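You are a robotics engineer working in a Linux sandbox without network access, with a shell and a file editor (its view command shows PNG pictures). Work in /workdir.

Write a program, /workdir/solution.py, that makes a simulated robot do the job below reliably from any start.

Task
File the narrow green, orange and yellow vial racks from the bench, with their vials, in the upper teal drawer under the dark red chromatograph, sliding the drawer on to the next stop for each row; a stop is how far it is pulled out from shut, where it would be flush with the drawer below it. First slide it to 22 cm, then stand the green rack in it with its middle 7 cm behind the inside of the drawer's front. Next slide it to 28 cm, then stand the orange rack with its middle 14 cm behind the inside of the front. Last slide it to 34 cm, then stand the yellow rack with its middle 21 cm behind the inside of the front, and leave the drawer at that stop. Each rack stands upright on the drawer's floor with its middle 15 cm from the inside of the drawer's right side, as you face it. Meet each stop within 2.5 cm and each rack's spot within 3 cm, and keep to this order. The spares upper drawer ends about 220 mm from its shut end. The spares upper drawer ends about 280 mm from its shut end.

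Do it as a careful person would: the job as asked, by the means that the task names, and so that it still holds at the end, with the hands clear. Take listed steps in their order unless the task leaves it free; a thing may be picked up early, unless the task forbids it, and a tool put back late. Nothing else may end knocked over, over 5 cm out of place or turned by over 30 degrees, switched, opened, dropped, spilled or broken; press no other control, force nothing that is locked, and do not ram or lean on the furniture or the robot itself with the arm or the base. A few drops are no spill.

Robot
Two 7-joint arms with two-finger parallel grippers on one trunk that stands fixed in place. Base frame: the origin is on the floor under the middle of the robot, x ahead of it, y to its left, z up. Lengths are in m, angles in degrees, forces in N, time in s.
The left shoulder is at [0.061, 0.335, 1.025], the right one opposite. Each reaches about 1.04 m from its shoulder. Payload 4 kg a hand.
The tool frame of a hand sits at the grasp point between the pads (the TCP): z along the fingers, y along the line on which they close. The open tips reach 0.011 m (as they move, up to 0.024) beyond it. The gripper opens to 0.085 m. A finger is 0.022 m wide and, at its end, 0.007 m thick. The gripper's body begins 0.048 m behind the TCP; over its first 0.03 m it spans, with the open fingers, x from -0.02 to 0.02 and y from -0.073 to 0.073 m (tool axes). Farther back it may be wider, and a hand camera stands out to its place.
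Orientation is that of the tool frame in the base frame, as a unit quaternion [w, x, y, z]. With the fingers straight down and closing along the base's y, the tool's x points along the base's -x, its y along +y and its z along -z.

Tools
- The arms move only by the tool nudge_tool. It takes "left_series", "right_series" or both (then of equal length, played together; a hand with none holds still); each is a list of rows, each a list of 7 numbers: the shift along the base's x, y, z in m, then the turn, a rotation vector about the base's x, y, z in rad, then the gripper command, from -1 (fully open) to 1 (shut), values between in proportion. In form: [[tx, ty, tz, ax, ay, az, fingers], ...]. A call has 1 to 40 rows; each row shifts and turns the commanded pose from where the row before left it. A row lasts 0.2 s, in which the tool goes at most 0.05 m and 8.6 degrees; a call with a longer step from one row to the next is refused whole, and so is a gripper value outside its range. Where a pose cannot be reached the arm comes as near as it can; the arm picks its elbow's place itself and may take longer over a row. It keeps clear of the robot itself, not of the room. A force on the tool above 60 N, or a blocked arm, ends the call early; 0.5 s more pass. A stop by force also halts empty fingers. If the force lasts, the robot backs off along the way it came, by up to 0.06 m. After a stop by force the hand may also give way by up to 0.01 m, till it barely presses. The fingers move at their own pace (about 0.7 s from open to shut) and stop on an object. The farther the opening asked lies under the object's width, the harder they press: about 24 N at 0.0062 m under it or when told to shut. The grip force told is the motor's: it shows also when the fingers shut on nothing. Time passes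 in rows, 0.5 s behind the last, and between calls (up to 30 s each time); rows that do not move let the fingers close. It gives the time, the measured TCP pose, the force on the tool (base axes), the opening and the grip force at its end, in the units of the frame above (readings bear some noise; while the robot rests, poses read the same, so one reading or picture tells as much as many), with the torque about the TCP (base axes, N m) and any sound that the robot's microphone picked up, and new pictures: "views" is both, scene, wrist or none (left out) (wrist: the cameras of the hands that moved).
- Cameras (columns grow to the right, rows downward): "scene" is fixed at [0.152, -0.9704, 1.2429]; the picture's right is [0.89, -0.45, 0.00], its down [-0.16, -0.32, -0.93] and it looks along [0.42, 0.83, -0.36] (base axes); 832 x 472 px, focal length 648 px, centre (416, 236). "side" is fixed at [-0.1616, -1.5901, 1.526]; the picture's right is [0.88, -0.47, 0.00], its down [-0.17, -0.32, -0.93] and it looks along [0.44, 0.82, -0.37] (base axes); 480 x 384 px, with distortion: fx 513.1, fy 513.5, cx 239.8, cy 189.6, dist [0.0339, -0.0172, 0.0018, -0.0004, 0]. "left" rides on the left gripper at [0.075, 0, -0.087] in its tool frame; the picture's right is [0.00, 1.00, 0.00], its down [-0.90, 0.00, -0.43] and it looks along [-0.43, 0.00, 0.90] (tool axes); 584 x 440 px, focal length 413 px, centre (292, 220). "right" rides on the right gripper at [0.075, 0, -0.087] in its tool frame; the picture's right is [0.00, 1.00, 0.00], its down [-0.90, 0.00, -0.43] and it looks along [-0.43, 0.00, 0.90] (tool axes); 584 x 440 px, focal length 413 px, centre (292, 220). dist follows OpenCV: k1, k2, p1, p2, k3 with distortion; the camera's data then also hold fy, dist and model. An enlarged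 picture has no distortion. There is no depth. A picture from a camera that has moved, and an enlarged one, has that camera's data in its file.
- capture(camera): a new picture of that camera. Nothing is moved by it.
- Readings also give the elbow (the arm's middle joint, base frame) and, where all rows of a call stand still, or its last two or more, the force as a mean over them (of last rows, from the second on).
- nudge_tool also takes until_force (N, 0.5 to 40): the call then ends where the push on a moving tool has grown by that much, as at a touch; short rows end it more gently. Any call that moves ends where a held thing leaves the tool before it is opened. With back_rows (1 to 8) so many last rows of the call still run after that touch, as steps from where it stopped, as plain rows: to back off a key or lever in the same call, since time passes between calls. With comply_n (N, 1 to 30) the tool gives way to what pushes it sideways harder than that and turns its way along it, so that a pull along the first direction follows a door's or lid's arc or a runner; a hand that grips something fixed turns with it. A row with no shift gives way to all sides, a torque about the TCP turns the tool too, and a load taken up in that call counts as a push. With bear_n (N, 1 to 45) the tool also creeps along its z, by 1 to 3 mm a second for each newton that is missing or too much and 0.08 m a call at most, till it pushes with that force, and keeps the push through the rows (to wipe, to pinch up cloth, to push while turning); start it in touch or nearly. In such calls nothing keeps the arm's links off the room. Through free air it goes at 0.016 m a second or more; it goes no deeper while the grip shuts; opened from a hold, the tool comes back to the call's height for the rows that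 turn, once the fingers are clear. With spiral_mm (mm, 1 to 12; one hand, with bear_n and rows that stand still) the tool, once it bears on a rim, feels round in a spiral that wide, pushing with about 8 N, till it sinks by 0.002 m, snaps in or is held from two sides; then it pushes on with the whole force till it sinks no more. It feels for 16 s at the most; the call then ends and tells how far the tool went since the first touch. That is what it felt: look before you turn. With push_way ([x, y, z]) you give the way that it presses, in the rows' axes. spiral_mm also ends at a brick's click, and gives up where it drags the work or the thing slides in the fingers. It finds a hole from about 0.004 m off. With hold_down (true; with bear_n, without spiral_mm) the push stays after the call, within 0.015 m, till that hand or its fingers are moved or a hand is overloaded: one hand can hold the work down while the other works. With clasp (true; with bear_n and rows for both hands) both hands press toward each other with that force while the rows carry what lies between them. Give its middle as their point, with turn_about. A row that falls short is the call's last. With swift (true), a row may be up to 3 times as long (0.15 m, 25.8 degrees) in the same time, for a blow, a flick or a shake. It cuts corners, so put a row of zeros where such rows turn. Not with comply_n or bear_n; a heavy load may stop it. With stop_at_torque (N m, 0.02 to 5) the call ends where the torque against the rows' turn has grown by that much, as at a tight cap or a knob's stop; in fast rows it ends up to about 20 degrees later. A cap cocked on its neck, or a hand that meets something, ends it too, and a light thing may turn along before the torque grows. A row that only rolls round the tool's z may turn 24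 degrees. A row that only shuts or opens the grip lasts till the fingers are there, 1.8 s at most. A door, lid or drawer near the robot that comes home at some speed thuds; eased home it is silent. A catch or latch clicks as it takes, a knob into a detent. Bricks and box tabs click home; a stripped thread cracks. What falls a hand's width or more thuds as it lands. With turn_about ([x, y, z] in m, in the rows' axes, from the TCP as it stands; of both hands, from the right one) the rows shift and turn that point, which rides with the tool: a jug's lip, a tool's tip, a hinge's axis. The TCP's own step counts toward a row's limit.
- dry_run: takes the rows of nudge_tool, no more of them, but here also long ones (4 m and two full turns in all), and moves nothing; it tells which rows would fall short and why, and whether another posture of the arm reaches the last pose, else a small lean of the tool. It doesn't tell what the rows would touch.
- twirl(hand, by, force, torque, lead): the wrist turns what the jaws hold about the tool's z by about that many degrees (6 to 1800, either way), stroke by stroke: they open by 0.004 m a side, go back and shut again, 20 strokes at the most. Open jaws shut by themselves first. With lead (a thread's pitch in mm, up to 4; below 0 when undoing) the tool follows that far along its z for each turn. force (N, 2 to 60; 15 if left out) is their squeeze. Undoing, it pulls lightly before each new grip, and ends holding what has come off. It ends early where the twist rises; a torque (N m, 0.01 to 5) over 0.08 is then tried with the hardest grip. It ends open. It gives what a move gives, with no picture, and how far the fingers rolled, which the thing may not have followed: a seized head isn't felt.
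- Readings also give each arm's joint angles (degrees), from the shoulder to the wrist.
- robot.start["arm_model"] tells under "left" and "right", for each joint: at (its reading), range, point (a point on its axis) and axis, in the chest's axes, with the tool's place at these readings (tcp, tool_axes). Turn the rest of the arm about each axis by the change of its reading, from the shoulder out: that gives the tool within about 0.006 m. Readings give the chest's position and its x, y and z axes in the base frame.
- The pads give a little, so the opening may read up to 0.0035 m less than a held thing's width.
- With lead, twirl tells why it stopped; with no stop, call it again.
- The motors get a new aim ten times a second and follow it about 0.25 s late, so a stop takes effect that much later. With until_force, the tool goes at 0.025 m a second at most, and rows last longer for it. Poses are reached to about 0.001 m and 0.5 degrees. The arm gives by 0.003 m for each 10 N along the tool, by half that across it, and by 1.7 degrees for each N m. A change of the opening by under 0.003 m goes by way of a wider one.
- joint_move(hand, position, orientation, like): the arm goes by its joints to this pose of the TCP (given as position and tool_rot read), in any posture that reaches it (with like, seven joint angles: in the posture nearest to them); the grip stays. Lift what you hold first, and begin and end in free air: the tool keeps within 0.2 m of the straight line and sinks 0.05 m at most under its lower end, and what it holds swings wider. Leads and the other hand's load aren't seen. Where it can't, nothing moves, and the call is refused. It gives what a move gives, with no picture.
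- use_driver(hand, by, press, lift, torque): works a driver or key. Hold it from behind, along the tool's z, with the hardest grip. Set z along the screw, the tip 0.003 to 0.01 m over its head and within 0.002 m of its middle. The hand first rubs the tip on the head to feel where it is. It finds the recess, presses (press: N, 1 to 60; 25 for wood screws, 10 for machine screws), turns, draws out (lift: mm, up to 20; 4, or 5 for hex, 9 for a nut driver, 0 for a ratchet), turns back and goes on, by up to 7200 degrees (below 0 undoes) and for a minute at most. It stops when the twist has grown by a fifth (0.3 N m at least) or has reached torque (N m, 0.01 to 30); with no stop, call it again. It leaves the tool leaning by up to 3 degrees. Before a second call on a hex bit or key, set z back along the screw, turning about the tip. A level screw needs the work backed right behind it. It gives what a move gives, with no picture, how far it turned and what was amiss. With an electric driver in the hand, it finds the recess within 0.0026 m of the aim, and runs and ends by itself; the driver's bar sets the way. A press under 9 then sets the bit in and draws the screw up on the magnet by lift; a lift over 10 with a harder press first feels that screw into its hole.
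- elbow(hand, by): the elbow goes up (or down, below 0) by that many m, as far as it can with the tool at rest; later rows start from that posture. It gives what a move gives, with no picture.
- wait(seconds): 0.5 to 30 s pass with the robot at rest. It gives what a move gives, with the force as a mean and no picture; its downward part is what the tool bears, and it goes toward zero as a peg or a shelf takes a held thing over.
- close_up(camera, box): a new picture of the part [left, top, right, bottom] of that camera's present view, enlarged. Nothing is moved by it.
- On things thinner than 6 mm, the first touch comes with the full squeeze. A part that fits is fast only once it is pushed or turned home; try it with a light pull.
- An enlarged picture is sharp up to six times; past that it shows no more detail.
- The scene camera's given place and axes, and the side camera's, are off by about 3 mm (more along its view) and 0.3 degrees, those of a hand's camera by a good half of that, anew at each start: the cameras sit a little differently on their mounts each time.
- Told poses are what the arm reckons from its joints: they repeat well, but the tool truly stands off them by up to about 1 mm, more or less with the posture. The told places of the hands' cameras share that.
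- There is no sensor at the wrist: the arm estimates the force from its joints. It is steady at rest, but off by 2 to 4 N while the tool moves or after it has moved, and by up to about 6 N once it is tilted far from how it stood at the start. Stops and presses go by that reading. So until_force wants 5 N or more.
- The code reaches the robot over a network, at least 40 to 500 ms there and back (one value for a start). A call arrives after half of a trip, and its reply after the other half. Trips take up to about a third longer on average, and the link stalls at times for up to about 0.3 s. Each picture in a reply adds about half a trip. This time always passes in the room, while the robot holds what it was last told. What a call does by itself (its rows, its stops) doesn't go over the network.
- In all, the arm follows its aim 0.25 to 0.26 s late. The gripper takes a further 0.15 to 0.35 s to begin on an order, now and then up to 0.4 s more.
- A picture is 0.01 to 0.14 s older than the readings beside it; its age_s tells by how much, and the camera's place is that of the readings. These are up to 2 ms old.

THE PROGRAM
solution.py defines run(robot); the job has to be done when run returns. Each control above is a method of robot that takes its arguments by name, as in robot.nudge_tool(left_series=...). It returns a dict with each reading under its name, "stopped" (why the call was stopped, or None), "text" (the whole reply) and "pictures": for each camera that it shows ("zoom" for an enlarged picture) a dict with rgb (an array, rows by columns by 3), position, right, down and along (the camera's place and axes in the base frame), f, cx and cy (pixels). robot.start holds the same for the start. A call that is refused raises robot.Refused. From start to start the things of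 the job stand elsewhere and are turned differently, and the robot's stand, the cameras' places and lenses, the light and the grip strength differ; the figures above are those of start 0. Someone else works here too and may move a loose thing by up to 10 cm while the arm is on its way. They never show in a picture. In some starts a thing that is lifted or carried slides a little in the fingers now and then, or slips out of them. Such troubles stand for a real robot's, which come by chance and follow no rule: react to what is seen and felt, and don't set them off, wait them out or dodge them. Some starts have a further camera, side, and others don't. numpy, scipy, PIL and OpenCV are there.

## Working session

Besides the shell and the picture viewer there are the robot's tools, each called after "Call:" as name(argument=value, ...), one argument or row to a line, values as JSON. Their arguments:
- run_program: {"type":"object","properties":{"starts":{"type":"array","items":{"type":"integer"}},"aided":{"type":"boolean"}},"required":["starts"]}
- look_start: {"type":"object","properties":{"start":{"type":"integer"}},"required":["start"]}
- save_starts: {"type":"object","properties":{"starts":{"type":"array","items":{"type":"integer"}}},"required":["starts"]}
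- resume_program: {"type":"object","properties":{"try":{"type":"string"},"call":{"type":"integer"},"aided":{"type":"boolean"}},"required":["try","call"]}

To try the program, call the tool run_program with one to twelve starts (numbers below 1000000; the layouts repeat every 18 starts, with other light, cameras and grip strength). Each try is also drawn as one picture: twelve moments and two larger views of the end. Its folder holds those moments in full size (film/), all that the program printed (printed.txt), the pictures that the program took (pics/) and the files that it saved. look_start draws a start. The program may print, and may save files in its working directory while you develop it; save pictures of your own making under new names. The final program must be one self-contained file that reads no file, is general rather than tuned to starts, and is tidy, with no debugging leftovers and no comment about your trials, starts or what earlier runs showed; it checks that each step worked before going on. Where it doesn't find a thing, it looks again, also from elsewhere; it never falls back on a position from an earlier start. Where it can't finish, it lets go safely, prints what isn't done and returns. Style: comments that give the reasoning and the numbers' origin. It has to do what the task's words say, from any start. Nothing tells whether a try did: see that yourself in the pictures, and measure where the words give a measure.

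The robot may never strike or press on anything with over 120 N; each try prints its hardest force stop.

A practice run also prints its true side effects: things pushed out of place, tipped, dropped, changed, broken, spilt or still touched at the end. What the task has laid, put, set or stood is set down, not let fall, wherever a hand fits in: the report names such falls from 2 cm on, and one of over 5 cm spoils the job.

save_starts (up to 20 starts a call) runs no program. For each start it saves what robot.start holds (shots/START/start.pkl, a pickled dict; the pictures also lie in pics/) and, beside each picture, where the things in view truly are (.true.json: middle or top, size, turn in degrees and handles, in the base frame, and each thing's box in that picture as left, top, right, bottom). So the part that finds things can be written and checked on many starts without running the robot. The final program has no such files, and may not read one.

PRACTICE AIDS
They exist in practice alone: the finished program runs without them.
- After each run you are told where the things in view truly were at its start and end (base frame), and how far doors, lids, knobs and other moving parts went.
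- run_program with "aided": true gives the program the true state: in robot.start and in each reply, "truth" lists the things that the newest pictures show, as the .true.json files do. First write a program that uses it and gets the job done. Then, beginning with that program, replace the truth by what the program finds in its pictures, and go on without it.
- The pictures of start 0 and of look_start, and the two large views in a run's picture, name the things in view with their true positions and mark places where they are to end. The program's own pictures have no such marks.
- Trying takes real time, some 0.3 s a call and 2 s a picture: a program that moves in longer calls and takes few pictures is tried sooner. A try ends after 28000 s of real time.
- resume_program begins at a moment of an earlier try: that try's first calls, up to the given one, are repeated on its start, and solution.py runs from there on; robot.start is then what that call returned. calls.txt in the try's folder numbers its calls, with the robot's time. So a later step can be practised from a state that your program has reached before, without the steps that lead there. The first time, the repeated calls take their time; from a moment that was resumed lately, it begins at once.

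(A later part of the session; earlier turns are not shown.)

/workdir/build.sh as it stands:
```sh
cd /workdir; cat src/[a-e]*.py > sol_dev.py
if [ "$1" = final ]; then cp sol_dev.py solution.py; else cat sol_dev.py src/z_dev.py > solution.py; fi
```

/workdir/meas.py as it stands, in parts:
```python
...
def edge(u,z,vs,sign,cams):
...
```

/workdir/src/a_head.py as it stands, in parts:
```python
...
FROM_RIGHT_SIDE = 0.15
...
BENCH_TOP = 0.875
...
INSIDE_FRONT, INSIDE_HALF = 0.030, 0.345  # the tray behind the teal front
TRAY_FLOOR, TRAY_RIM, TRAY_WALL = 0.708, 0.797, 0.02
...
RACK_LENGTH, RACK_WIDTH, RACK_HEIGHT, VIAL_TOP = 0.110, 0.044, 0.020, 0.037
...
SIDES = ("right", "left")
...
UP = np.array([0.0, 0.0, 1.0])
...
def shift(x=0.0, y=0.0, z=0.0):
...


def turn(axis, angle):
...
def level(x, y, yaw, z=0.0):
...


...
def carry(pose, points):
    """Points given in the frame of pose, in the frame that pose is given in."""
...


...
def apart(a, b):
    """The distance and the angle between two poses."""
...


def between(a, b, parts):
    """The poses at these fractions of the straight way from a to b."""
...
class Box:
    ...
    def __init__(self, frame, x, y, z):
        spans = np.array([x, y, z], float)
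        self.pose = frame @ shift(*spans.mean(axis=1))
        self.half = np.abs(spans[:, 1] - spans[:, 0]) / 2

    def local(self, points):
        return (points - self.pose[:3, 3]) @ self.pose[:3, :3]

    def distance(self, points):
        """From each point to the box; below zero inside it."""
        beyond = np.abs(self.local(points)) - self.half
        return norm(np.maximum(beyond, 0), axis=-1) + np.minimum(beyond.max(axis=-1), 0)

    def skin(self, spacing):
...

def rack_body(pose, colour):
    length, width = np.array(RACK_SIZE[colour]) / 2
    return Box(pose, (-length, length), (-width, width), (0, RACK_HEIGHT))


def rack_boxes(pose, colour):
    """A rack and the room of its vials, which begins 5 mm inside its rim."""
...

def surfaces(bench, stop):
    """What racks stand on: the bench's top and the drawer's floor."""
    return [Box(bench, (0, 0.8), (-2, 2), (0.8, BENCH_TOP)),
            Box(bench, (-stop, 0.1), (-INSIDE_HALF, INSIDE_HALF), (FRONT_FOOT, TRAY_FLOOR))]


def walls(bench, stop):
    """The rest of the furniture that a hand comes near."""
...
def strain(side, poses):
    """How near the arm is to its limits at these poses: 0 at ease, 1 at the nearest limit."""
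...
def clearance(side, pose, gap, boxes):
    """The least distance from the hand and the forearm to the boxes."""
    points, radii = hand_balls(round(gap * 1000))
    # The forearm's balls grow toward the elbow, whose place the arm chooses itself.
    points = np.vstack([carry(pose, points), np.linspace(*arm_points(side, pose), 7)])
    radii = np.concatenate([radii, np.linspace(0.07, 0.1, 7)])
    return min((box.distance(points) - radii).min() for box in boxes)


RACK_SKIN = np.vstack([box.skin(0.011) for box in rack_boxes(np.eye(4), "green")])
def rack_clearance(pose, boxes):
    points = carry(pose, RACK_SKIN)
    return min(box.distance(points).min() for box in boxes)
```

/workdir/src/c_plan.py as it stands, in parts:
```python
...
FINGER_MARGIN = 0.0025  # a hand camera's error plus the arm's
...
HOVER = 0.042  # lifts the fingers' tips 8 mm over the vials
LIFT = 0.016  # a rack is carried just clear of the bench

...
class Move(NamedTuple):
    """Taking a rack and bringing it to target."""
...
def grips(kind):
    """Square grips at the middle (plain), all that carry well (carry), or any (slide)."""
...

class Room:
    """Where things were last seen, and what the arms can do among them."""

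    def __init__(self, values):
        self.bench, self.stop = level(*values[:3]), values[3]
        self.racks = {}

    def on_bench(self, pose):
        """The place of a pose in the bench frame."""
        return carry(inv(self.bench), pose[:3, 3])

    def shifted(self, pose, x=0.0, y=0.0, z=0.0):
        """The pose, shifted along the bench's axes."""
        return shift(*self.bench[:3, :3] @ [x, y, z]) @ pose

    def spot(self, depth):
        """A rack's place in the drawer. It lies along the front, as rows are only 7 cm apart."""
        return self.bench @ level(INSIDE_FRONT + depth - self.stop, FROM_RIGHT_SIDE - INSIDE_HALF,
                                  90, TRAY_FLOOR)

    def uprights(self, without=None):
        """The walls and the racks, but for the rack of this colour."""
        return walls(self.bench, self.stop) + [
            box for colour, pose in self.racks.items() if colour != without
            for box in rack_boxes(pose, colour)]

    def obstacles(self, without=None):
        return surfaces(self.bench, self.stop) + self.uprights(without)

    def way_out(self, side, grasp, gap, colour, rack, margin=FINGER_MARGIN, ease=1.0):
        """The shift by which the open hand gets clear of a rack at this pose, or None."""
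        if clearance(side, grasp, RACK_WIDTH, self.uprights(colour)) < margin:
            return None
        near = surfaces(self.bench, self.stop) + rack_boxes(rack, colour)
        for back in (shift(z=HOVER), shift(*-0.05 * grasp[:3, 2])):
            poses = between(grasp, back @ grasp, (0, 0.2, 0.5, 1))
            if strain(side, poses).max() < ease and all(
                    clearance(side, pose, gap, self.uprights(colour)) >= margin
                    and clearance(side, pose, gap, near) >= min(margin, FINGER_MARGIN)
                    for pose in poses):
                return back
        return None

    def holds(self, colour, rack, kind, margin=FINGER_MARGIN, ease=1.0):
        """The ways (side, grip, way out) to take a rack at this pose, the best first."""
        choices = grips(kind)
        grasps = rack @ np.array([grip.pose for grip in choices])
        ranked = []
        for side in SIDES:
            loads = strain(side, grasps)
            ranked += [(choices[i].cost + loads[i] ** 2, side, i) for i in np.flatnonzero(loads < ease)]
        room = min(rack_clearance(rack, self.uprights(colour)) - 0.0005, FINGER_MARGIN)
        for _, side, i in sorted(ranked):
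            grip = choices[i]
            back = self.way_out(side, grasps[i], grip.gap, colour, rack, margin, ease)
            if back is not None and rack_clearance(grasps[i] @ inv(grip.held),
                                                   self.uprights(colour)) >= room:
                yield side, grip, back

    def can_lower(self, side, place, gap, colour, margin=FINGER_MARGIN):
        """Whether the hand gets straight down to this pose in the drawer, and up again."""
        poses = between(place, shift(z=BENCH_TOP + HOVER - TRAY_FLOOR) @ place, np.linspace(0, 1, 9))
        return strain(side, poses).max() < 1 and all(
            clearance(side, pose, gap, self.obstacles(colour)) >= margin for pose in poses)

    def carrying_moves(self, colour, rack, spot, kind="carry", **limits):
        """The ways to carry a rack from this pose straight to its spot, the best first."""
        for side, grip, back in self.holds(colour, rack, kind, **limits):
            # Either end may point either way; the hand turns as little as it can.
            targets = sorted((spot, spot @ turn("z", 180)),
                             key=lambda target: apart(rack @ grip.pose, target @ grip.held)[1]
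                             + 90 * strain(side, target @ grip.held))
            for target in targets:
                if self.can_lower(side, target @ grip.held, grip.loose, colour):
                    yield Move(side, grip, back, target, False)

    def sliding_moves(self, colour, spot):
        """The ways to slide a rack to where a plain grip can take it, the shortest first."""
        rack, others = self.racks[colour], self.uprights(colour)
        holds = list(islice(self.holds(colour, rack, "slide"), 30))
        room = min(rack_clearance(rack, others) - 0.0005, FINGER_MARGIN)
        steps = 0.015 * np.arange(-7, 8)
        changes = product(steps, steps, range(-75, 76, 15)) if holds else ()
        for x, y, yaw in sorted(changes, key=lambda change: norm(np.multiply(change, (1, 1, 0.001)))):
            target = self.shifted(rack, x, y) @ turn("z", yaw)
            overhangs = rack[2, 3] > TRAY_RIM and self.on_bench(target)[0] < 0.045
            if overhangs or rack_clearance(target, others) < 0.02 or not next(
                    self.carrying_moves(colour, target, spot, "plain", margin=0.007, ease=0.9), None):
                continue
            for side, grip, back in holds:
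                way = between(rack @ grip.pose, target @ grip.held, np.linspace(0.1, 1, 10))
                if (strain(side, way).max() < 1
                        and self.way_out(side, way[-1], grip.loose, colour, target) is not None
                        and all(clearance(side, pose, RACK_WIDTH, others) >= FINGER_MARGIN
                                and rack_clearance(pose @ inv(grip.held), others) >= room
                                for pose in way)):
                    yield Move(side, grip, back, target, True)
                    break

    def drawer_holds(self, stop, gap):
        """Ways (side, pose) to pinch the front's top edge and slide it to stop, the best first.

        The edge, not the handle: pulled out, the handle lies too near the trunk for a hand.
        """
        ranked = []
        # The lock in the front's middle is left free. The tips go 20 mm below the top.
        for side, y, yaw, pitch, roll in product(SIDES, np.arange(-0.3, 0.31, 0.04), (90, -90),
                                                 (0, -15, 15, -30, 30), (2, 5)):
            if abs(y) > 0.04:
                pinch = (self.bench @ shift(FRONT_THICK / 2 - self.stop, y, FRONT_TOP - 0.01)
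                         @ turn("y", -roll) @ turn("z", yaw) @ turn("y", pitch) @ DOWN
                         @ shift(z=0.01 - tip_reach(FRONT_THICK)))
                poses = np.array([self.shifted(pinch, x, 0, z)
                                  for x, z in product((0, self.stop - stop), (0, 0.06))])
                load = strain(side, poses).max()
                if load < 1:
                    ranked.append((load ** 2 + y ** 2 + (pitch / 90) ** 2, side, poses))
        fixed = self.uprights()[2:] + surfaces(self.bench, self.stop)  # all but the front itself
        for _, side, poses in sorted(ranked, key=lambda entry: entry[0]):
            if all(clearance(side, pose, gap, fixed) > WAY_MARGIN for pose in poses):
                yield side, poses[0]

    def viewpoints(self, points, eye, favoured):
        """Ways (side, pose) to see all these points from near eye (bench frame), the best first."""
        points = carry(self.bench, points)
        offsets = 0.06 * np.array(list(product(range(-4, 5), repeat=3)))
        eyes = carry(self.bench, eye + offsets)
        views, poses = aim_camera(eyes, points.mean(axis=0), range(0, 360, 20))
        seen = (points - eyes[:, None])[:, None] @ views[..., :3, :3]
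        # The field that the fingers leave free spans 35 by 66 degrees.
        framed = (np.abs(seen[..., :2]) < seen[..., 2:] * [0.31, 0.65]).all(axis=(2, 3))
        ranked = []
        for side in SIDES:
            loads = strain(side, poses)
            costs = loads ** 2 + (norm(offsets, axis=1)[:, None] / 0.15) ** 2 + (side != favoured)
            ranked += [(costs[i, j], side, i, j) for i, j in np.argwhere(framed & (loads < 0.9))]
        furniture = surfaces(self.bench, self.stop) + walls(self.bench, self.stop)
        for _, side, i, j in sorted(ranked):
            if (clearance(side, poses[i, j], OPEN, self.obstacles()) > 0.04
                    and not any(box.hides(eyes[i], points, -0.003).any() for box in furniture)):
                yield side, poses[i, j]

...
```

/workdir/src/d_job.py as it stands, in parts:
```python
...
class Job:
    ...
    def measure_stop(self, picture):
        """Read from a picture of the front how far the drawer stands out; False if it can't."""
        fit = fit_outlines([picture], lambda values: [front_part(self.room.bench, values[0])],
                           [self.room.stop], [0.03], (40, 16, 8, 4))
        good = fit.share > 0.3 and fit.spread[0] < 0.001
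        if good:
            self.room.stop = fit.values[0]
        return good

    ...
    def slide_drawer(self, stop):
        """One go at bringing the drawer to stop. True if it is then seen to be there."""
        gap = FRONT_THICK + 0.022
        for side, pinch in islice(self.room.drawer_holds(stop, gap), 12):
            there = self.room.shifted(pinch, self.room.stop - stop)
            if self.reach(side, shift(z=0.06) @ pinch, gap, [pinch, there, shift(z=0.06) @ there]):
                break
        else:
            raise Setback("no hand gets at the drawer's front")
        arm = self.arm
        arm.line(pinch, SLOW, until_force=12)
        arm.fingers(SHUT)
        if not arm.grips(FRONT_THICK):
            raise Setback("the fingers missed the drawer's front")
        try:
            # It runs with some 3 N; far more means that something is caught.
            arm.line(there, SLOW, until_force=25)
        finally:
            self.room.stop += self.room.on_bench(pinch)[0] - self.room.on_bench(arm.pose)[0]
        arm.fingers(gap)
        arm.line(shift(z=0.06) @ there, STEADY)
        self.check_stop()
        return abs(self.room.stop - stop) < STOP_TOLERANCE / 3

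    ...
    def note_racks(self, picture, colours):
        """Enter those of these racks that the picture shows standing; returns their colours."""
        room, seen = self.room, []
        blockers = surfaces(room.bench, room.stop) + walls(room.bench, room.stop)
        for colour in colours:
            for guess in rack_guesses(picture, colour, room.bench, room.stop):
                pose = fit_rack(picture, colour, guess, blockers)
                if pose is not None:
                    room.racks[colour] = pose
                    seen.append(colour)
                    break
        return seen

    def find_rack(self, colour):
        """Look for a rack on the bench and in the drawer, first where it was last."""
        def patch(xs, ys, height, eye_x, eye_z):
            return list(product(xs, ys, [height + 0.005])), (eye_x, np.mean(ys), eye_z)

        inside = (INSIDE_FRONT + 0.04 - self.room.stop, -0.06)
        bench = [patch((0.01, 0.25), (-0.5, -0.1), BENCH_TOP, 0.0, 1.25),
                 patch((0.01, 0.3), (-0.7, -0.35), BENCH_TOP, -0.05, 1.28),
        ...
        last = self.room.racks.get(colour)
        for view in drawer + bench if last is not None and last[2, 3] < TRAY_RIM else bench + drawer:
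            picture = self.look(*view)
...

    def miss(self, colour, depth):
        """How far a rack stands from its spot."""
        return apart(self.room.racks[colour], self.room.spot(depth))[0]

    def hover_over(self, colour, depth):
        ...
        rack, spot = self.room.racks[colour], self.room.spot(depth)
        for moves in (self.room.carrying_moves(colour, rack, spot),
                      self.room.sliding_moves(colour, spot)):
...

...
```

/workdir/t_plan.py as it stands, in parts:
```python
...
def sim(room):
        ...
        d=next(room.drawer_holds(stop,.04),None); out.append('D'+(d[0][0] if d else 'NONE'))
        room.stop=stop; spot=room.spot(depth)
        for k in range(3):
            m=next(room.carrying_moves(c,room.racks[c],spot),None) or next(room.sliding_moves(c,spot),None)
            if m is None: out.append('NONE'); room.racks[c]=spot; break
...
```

```bash
cd /workdir; python3 - <<'E'
def sub(p,*pairs):
    s=open(p).read()
    for a,b in pairs:
        assert s.count(a)==1,(p,a,s.count(a))
        s=s.replace(a,b)
    open(p,'w').write(s)
open('ed.py','w').write('''def sub(p,*pairs):
    s=open(p).read()
    for a,b in pairs:
        assert s.count(a)==1,(p,a,s.count(a))
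        s=s.replace(a,b)
    open(p,'w').write(s)
def span(p,a,b,new):
    s=open(p).read(); i=s.index(a); j=s.index(b,i) if b else len(s)
    open(p,'w').write(s[:i]+new+s[j:])
''')
from ed import span
sub('src/a_head.py',
("""    return min((box.distance(points) - radii).min() for box in boxes)
""","""    return least_distance(points, radii, boxes)
"""),
("""    points = carry(pose, RACK_SKIN)
    return min(box.distance(points).min() for box in boxes)
""","""    return least_distance(carry(pose, RACK_SKIN), 0.0, boxes)
"""),
("""def rack_body(pose, colour):""","""def least_distance(points, radii, boxes, enough=0.05):
    \"\"\"The least distance from these balls to the boxes, up to enough.\"\"\"
    low, high = (points.T - radii).min(axis=1) - enough, (points.T + radii).max(axis=1) + enough
    return min([enough] + [(box.distance(points) - radii).min() for box in boxes
                           if ((box.low < high) & (box.high > low)).all()])


def rack_body(pose, colour):"""),
("""spans[:, 0]) / 2
""","""spans[:, 0]) / 2
        extent = np.abs(self.pose[:3, :3]) @ self.half
        self.low, self.high = self.pose[:3, 3] - extent, self.pose[:3, 3] + extent
"""),
("""        beyond = np.abs(self.local(points)) - self.half
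        return norm(np.maximum(beyond, 0), axis=-1) + np.minimum(beyond.max(axis=-1), 0)
""","""        beyond = (np.abs(self.local(points)) - self.half).T.copy()
        return norm(np.maximum(beyond, 0), axis=0) + np.minimum(beyond.max(axis=0), 0)
"""))
span('src/c_plan.py','class Room:','    def drawer_holds','''class Room:
    """Where things were last seen, and what the arms can do among them."""

    def __init__(self, values):
        self.bench, self.stop = level(*values[:3]), values[3]
        self.racks = {}
        self.move_drawer(self.stop)

    def move_drawer(self, stop):
        """Note a new stop; what stands in the drawer has gone along."""
        self.racks = {colour: self.shifted(pose, self.stop - stop) if in_drawer(pose) else pose
                      for colour, pose in self.racks.items()}
        self.stop = stop
        self.surfaces, self.walls = surfaces(self.bench, stop), walls(self.bench, stop)

    def on_bench(self, pose):
        """The place of a pose in the bench frame."""
        return carry(inv(self.bench), pose[:3, 3])

    def shifted(self, pose, x=0.0, y=0.0, z=0.0):
        """The pose, shifted along the bench's axes."""
        return shift(*self.bench[:3, :3] @ [x, y, z]) @ pose

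    def spot(self, depth):
        """A rack's place in the drawer. It lies along the front, as rows are only 7 cm apart."""
        return self.bench @ level(INSIDE_FRONT + depth - self.stop, FROM_RIGHT_SIDE - INSIDE_HALF,
                                  90, TRAY_FLOOR)

    def uprights(self, without=None):
        """The walls and the racks, but for the rack of this colour."""
        return self.walls + [box for colour, pose in self.racks.items() if colour != without
                             for box in rack_boxes(pose, colour)]

    def obstacles(self, without=None):
        return self.surfaces + self.uprights(without)

    def way_out(self, side, grasp, gap, colour, rack, margin=FINGER_MARGIN, ease=1.0):
        """The shift by which the open hand gets clear of a rack at this pose, or None."""
        others = self.uprights(colour)
        if clearance(side, grasp, RACK_WIDTH, others) < margin:
            return None
        near = self.surfaces + rack_boxes(rack, colour)
        for back in (HOVER * UP, -0.05 * grasp[:3, 2]):
            poses = np.array([shift(*part * back) @ grasp for part in (0, 0.2, 0.5, 1)])
            if strain(side, poses).max() < ease and all(
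                    clearance(side, pose, gap, others) >= margin
                    and clearance(side, pose, gap, near) >= min(margin, FINGER_MARGIN)
                    for pose in poses):
                return shift(*back)
        return None

    def holds(self, colour, rack, choices, margin=FINGER_MARGIN, ease=1.0):
        """Of each side's choices, the ways (side, grip, way out) to take a rack, the best first."""
        ranked = []
        for side in filter(choices.get, SIDES):
            loads = strain(side, rack @ np.array([grip.pose for grip in choices[side]]))
            ranked += [(choices[side][i].cost + loads[i] ** 2, side, i)
                       for i in np.flatnonzero(loads < ease)]
        others = self.uprights(colour)
        room = min(rack_clearance(rack, others) - 0.0005, FINGER_MARGIN)
        for _, side, i in sorted(ranked):
            grip = choices[side][i]
            back = self.way_out(side, rack @ grip.pose, grip.gap, colour, rack, margin, ease)
            if back is not None and rack_clearance(rack @ grip.pose @ inv(grip.held), others) >= room:
                yield side, grip, back

    def landings(self, side, grip, colour, spot):
        """The spot, with the rack either way round, where this grip gets down to it and up again."""
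        boxes = self.obstacles(colour)
        for target in (spot, spot @ turn("z", 180)):
            poses = np.array([shift(z=height) @ target @ grip.held
                              for height in np.linspace(0, BENCH_TOP + HOVER - TRAY_FLOOR, 9)])
            if strain(side, poses).max() < 1 and all(
                    clearance(side, pose, grip.loose, boxes) >= FINGER_MARGIN for pose in poses):
                yield target

    def carrying_moves(self, colour, spot):
        """The ways to carry a rack straight to its spot, the best first."""
        rack = self.racks[colour]
        for side, grip, back in self.holds(colour, rack, dict.fromkeys(SIDES, grips("carry"))):
            def effort(target):
                place = target @ grip.held
                return apart(rack @ grip.pose, place)[1] + 90 * strain(side, place)

            for target in sorted(self.landings(side, grip, colour, spot), key=effort):
                yield Move(side, grip, back, target, False)

    def sliding_moves(self, colour, spot):
        """The ways to slide a rack to where a plain grip can take it, the shortest first."""
        rack, others = self.racks[colour], self.uprights(colour)
        holds = list(islice(self.holds(colour, rack, dict.fromkeys(SIDES, grips("slide"))), 30))
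        plain = {side: [grip for grip in grips("plain")
                        if list(self.landings(side, grip, colour, spot))] for side in SIDES}
        room = min(rack_clearance(rack, others) - 0.0005, FINGER_MARGIN)

        def handy(target):
            # With its middle 45 mm in, 10 mm of a rack at most hang over the bench's edge.
            return ((in_drawer(target) or self.on_bench(target)[0] > 0.045)
                    and rack_clearance(target, others) > 0.02
                    and any(self.holds(colour, target, plain, margin=0.007, ease=0.9)))

        steps = 0.015 * np.arange(-7, 8)
        changes = sorted(product(steps, steps, range(-75, 76, 15)) if holds else (),
                         key=lambda change: norm(np.multiply(change, (1, 1, 0.001))))
        targets = (self.shifted(rack, x, y) @ turn("z", yaw) for x, y, yaw in changes)
        for target in islice(filter(handy, targets), 150):
            for side, grip, back in holds:
                way = between(rack @ grip.pose, target @ grip.held, np.linspace(0.1, 1, 10))
                if (strain(side, way).max() < 1
                        and self.way_out(side, way[-1], grip.loose, colour, target) is not None
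                        and all(clearance(side, pose, RACK_WIDTH, others) >= FINGER_MARGIN
                                and rack_clearance(pose @ inv(grip.held), others) >= room
                                for pose in way)):
                    yield Move(side, grip, back, target, True)
                    break

''')
sub('src/c_plan.py',
("self.uprights()[2:] + surfaces(self.bench, self.stop)","self.uprights()[2:] + self.surfaces"),
("furniture = surfaces(self.bench, self.stop) + walls(self.bench, self.stop)","furniture = self.surfaces + self.walls"))
sub('src/a_head.py',("def surfaces(bench, stop):","""def in_drawer(rack):
    return rack[2, 3] < TRAY_RIM


def surfaces(bench, stop):"""))
sub('src/d_job.py',
("self.room.stop = fit.values[0]","self.room.move_drawer(fit.values[0])"),
("self.room.stop += self.room.on_bench(pinch)[0] - self.room.on_bench(arm.pose)[0]","pulled = self.room.on_bench(pinch)[0] - self.room.on_bench(arm.pose)[0]\n            self.room.move_drawer(self.room.stop + pulled)"),
("blockers = surfaces(room.bench, room.stop) + walls(room.bench, room.stop)","blockers = room.surfaces + room.walls"),
("last[2, 3] < TRAY_RIM","in_drawer(last)"),
("carrying_moves(colour, rack, spot)","carrying_moves(colour, spot)"))
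sub('t_plan.py',("room.stop=stop;","room.move_drawer(stop);"),("carrying_moves(c,room.racks[c],spot)","carrying_moves(c,spot)"))
E
sh build.sh; export OPENBLAS_NUM_THREADS=1; timeout 300 python3 -u t_plan.py $(seq 0 17)
```

```text
0 [ 0.65  -0.061] Dr [r  c0.47 p10 r8 s0 a-0] Dr [r  c0.11 p0 r4 s0 a0] Dr [r  c0.14 p10 r4 s0 a-0] 0.4
1 [0.7   0.289] Dl [l  c0.22 p20 r4 s0 a-0] Dl [l  c1.23 p30 r3 s28 a-0] Dr [r  c0.81 p-30 r-3 s20 a0] 0.5
2 [0.75  0.339] Dl [l SLIDE c2.30 p30 r-0 s0 a-43 [ 0.056 -0.158]15] [l  c0.38 p20 r-4 s0 a-12] Dl [l  c1.23 p30 r3 s28 a-0] Dl [r  c1.76 p-40 r-6 s28 a0] 1.3
3 [0.7   0.289] Dl [l SLIDE c3.35 p55 r-0 s0 a-48 [ 0.045 -0.157]15] [l  c0.22 p20 r-4 s0 a-0] Dl [l  c1.23 p30 r3 s28 a-0] Dr [r  c0.81 p-30 r-3 s20 a0] 1.3
4 [0.7   0.089] Dl [r  c1.00 p40 r6 s10 a-0] Dr [r  c0.47 p-30 r3 s10 a0] Dr [r  c0.44 p0 r8 s0 a0] 0.3
5 [ 0.65  -0.061] Dr [l SLIDE c1.98 p55 r-0 s0 a-32 [ 0.072 -0.168]0] [r  c0.14 p10 r4 s0 a-0] Dr [r  c0.11 p0 r4 s0 a0] Dr [r  c0.14 p10 r4 s0 a-0] 1.1
6 [ 0.65  -0.061] Dr [l SLIDE c3.07 p45 r-0 s0 a-48 [ 0.068 -0.161]0] [r  c0.14 p10 r4 s0 a-0] Dr [r  c0.11 p0 r4 s0 a0] Dr [r  c0.14 p10 r4 s0 a-0] 1.3
7 [0.7   0.089] Dl [r  c1.33 p30 r7 s0 a-24] Dr [r  c0.47 p-30 r3 s10 a0] Dr [r  c0.44 p0 r8 s0 a0] 0.6
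8 [0.8   0.089] Dl NONE Dl [r SLIDE c1.68 p-50 r3 s28 a0 [ 0.065 -0.279]45] [r  c0.47 p-30 r-3 s10 a0] Dl [r  c1.76 p40 r6 s28 a-0] 1.5
9 [ 0.6   -0.111] Dr [r  c0.11 p0 r4 s0 a0] Dr [r  c0.00 p0 r-0 s0 a0] Dr [r  c0.03 p10 r-0 s0 a-0] 0.3
10 [0.65  0.139] Dl [r  c1.33 p40 r6 s20 a-0] Dr [r  c0.22 p-20 r4 s0 a0] Dr [r  c0.11 p0 r4 s0 a-0] 0.6
11 [0.6   0.489] Dl [l  c0.11 p0 r4 s0 a0] Dl [l  c0.00 p0 r-0 s0 a0] Dl [l  c0.03 p10 r-0 s0 a-0] 0.3
12 [0.7   0.289] Dl [l  c0.22 p20 r-4 s0 a-0] Dl [l  c1.23 p30 r3 s28 a-0] Dr [r  c0.81 p-30 r-3 s20 a0] 0.5
13 [ 0.65  -0.061] Dr [r  c1.09 p20 r4 s28 a-0] Dr [r  c0.11 p0 r4 s0 a0] Dr [r  c0.14 p10 r4 s0 a-0] 0.5
14 [0.7   0.089] Dl [l SLIDE c4.30 p45 r-0 s0 a-58 [ 0.066 -0.167]0] [r  c0.22 p20 r4 s0 a-0] Dr [r  c0.47 p-30 r3 s10 a0] Dr [r  c0.44 p0 r8 s0 a0] 1.2
15 [0.8   0.189] Dl [l  c2.01 p50 r-5 s28 a-0] Dl [r SLIDE c1.68 p-50 r3 s28 a0 [ 0.05  -0.279]45] [r  c0.47 p-30 r-3 s10 a0] Dl [r SLIDE c1.68 p-50 r3 s28 a0 [ 0.065 -0.419]45] [r  c0.47 p-30 r-3 s10 a0] 1.2
16 [ 0.65  -0.061] Dr [r SLIDE c3.92 p45 r-0 s0 a-55 [ 0.076 -0.16 ]30] [r  c0.14 p10 r4 s0 a-0] Dr [r  c0.11 p0 r4 s0 a0] Dr [r  c0.14 p10 r4 s0 a-0] 1.3
17 [ 0.77  -0.149] Dr [r  c1.76 p40 r6 s28 a-0] Dr [r  c0.00 p0 r0 s0 a-0] Dl [r  c0.00 p0 r0 s0 a-0] 0.7
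```

```bash
cd /workdir; python3 - <<'E'
from ed import *
sub('src/c_plan.py',
("""        return self.bench @ level(INSIDE_FRONT + depth - self.stop, FROM_RIGHT_SIDE - INSIDE_HALF,
                                  90, TRAY_FLOOR)
""","""        return self.bench @ level(INSIDE_FRONT + depth - self.stop, FROM_RIGHT_SIDE - INSIDE_HALF,
                                  90, TRAY_FLOOR)
"""),
("LIFT = 0.016","SET_BACK = 0.006  # rows go this much deeper: the hand is 14 cm wide, the first row 7 cm in\nLIFT = 0.016"))
sub('src/d_job.py',("self.room.racks[colour], self.room.spot(depth)\n","self.room.racks[colour], self.room.spot(depth + SET_BACK)\n"))
E
sh build.sh; export OPENBLAS_NUM_THREADS=1; timeout 300 python3 -u t_plan.py 0 2 3 5 8 14 15 16
```

```text
0 [ 0.65  -0.061] Dr [r  c0.47 p10 r8 s0 a-0] Dr [r  c0.11 p0 r4 s0 a0] Dr [r  c0.14 p10 r4 s0 a-0] 0.4
2 [0.75  0.339] Dl [l SLIDE c2.30 p30 r-0 s0 a-43 [ 0.056 -0.158]15] [l  c0.38 p20 r-4 s0 a-12] Dl [l  c1.23 p30 r3 s28 a-0] Dl [r  c1.76 p-40 r-6 s28 a0] 1.3
3 [0.7   0.289] Dl [l SLIDE c3.35 p55 r-0 s0 a-48 [ 0.045 -0.157]15] [l  c0.22 p20 r-4 s0 a-0] Dl [l  c1.23 p30 r3 s28 a-0] Dr [r  c0.81 p-30 r-3 s20 a0] 1.3
5 [ 0.65  -0.061] Dr [l SLIDE c1.98 p55 r-0 s0 a-32 [ 0.072 -0.168]0] [r  c0.14 p10 r4 s0 a-0] Dr [r  c0.11 p0 r4 s0 a0] Dr [r  c0.14 p10 r4 s0 a-0] 1.1
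8 [0.8   0.089] Dl NONE Dl [r SLIDE c1.68 p-50 r3 s28 a0 [ 0.065 -0.279]45] [r  c0.47 p-30 r-3 s10 a0] Dl [r  c1.76 p40 r6 s28 a-0] 1.4
14 [0.7   0.089] Dl [l SLIDE c4.30 p45 r-0 s0 a-58 [ 0.066 -0.167]0] [r  c0.22 p20 r4 s0 a-0] Dr [r  c0.47 p-30 r3 s10 a0] Dr [r  c0.44 p0 r8 s0 a0] 1.1
15 [0.8   0.189] Dl [l  c2.01 p50 r-5 s28 a-0] Dl [r SLIDE c1.68 p-50 r3 s28 a0 [ 0.05  -0.279]45] [r  c0.47 p-30 r-3 s10 a0] Dl [r SLIDE c1.68 p-50 r3 s28 a0 [ 0.065 -0.419]45] [r  c0.47 p-30 r-3 s10 a0] 1.2
16 [ 0.65  -0.061] Dr [r SLIDE c3.92 p45 r-0 s0 a-55 [ 0.076 -0.16 ]30] [r  c0.14 p10 r4 s0 a-0] Dr [r  c0.11 p0 r4 s0 a0] Dr [r  c0.14 p10 r4 s0 a-0] 1.3
```

Call:
run_program(
  starts=[0],
  aided=true,
)

```text
start 0: the program ran to its end; ended at 218 s after 138 calls; force stops 0; side effects: none; picture: runs/004_start0/film.png
truly, at the start (base frame, m): spares upper drawer middle [0.76, -0.061, 0.734], slid to 0.08 (shut 0.0, open 0.36); vial rack middle [0.732, -0.215, 0.885], turned 0.0 degrees; vial rack middle [0.73, -0.34, 0.885], turned -90.0 degrees; vial rack middle [0.73, -0.48, 0.885], turned -90.0 degrees; autosampler vial middle [0.719, -0.384, 0.896], turned 180.0 degrees; autosampler vial middle [0.719, -0.362, 0.896], turned 180.0 degrees; flame chromatograph oven door middle [0.697, 0.192, 1.106], turned to 0.0 degrees (shut 0.0, open 105.0); autosampler vial middle [0.719, -0.436, 0.896], turned 180.0 degrees; autosampler vial middle [0.741, -0.436, 0.896], turned 180.0 degrees; autosampler vial middle [0.741, -0.34, 0.896], turned 180.0 degrees; autosampler vial middle [0.741, -0.48, 0.896], turned 180.0 degrees; autosampler vial middle [0.719, -0.524, 0.896], turned 180.0 degrees; autosampler vial middle [0.741, -0.502, 0.896],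 turned 180.0 degrees; autosampler vial middle [0.71, -0.226, 0.896], turned -90.0 degrees; autosampler vial middle [0.732, -0.226, 0.896], turned -90.0 degrees; autosampler vial middle [0.776, -0.204, 0.896], turned -90.0 degrees
truly, at the end (base frame, m): spares upper drawer middle [0.503, -0.061, 0.734], slid to 0.3367 (shut 0.0, open 0.36); vial rack middle [0.417, -0.255, 0.718], turned 90.0 degrees; spares upper drawer top [0.573, -0.061, 0.708], turned -90.0 degrees; vial rack middle [0.488, -0.255, 0.718], turned -90.0 degrees; vial rack middle [0.554, -0.257, 0.718], turned -90.0 degrees
truly, parts that move: spares upper drawer slides from 0 (shut) to 360 (open) mm: 80 at the start, 80 to 336.7 on the way, 336.7 at the end; flame chromatograph oven door turns from 0 (shut) to 105 (open) degrees: 0 at the start, 0 to 0 on the way, 0 at the end; flame chromatograph cool key slides from 0 (shut) to 2 (open) mm: -0 at the start, -0 to -0 on the way, -0 at the end; flame chromatograph stop key slides from 0 (shut) to 2 (open) mm: -0 at the start, -0 to -0 on the way, -0 at the end; flame chromatograph flame key slides from 0 (shut) to 2 (open) mm: -0 at the start, -0 to -0 on the way, -0 at the end; flame chromatograph start key slides from 0 (shut) to 2 (open) mm: -0 at the start, -0 to -0 on the way, -0 at the end; flame chromatograph power switch turns from 0 (shut) to 20 (open) degrees: 20 at the start, 20 to 20 on the way, 20 at the end
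The drawer stands 8.2 cm out.
cpu 5
```

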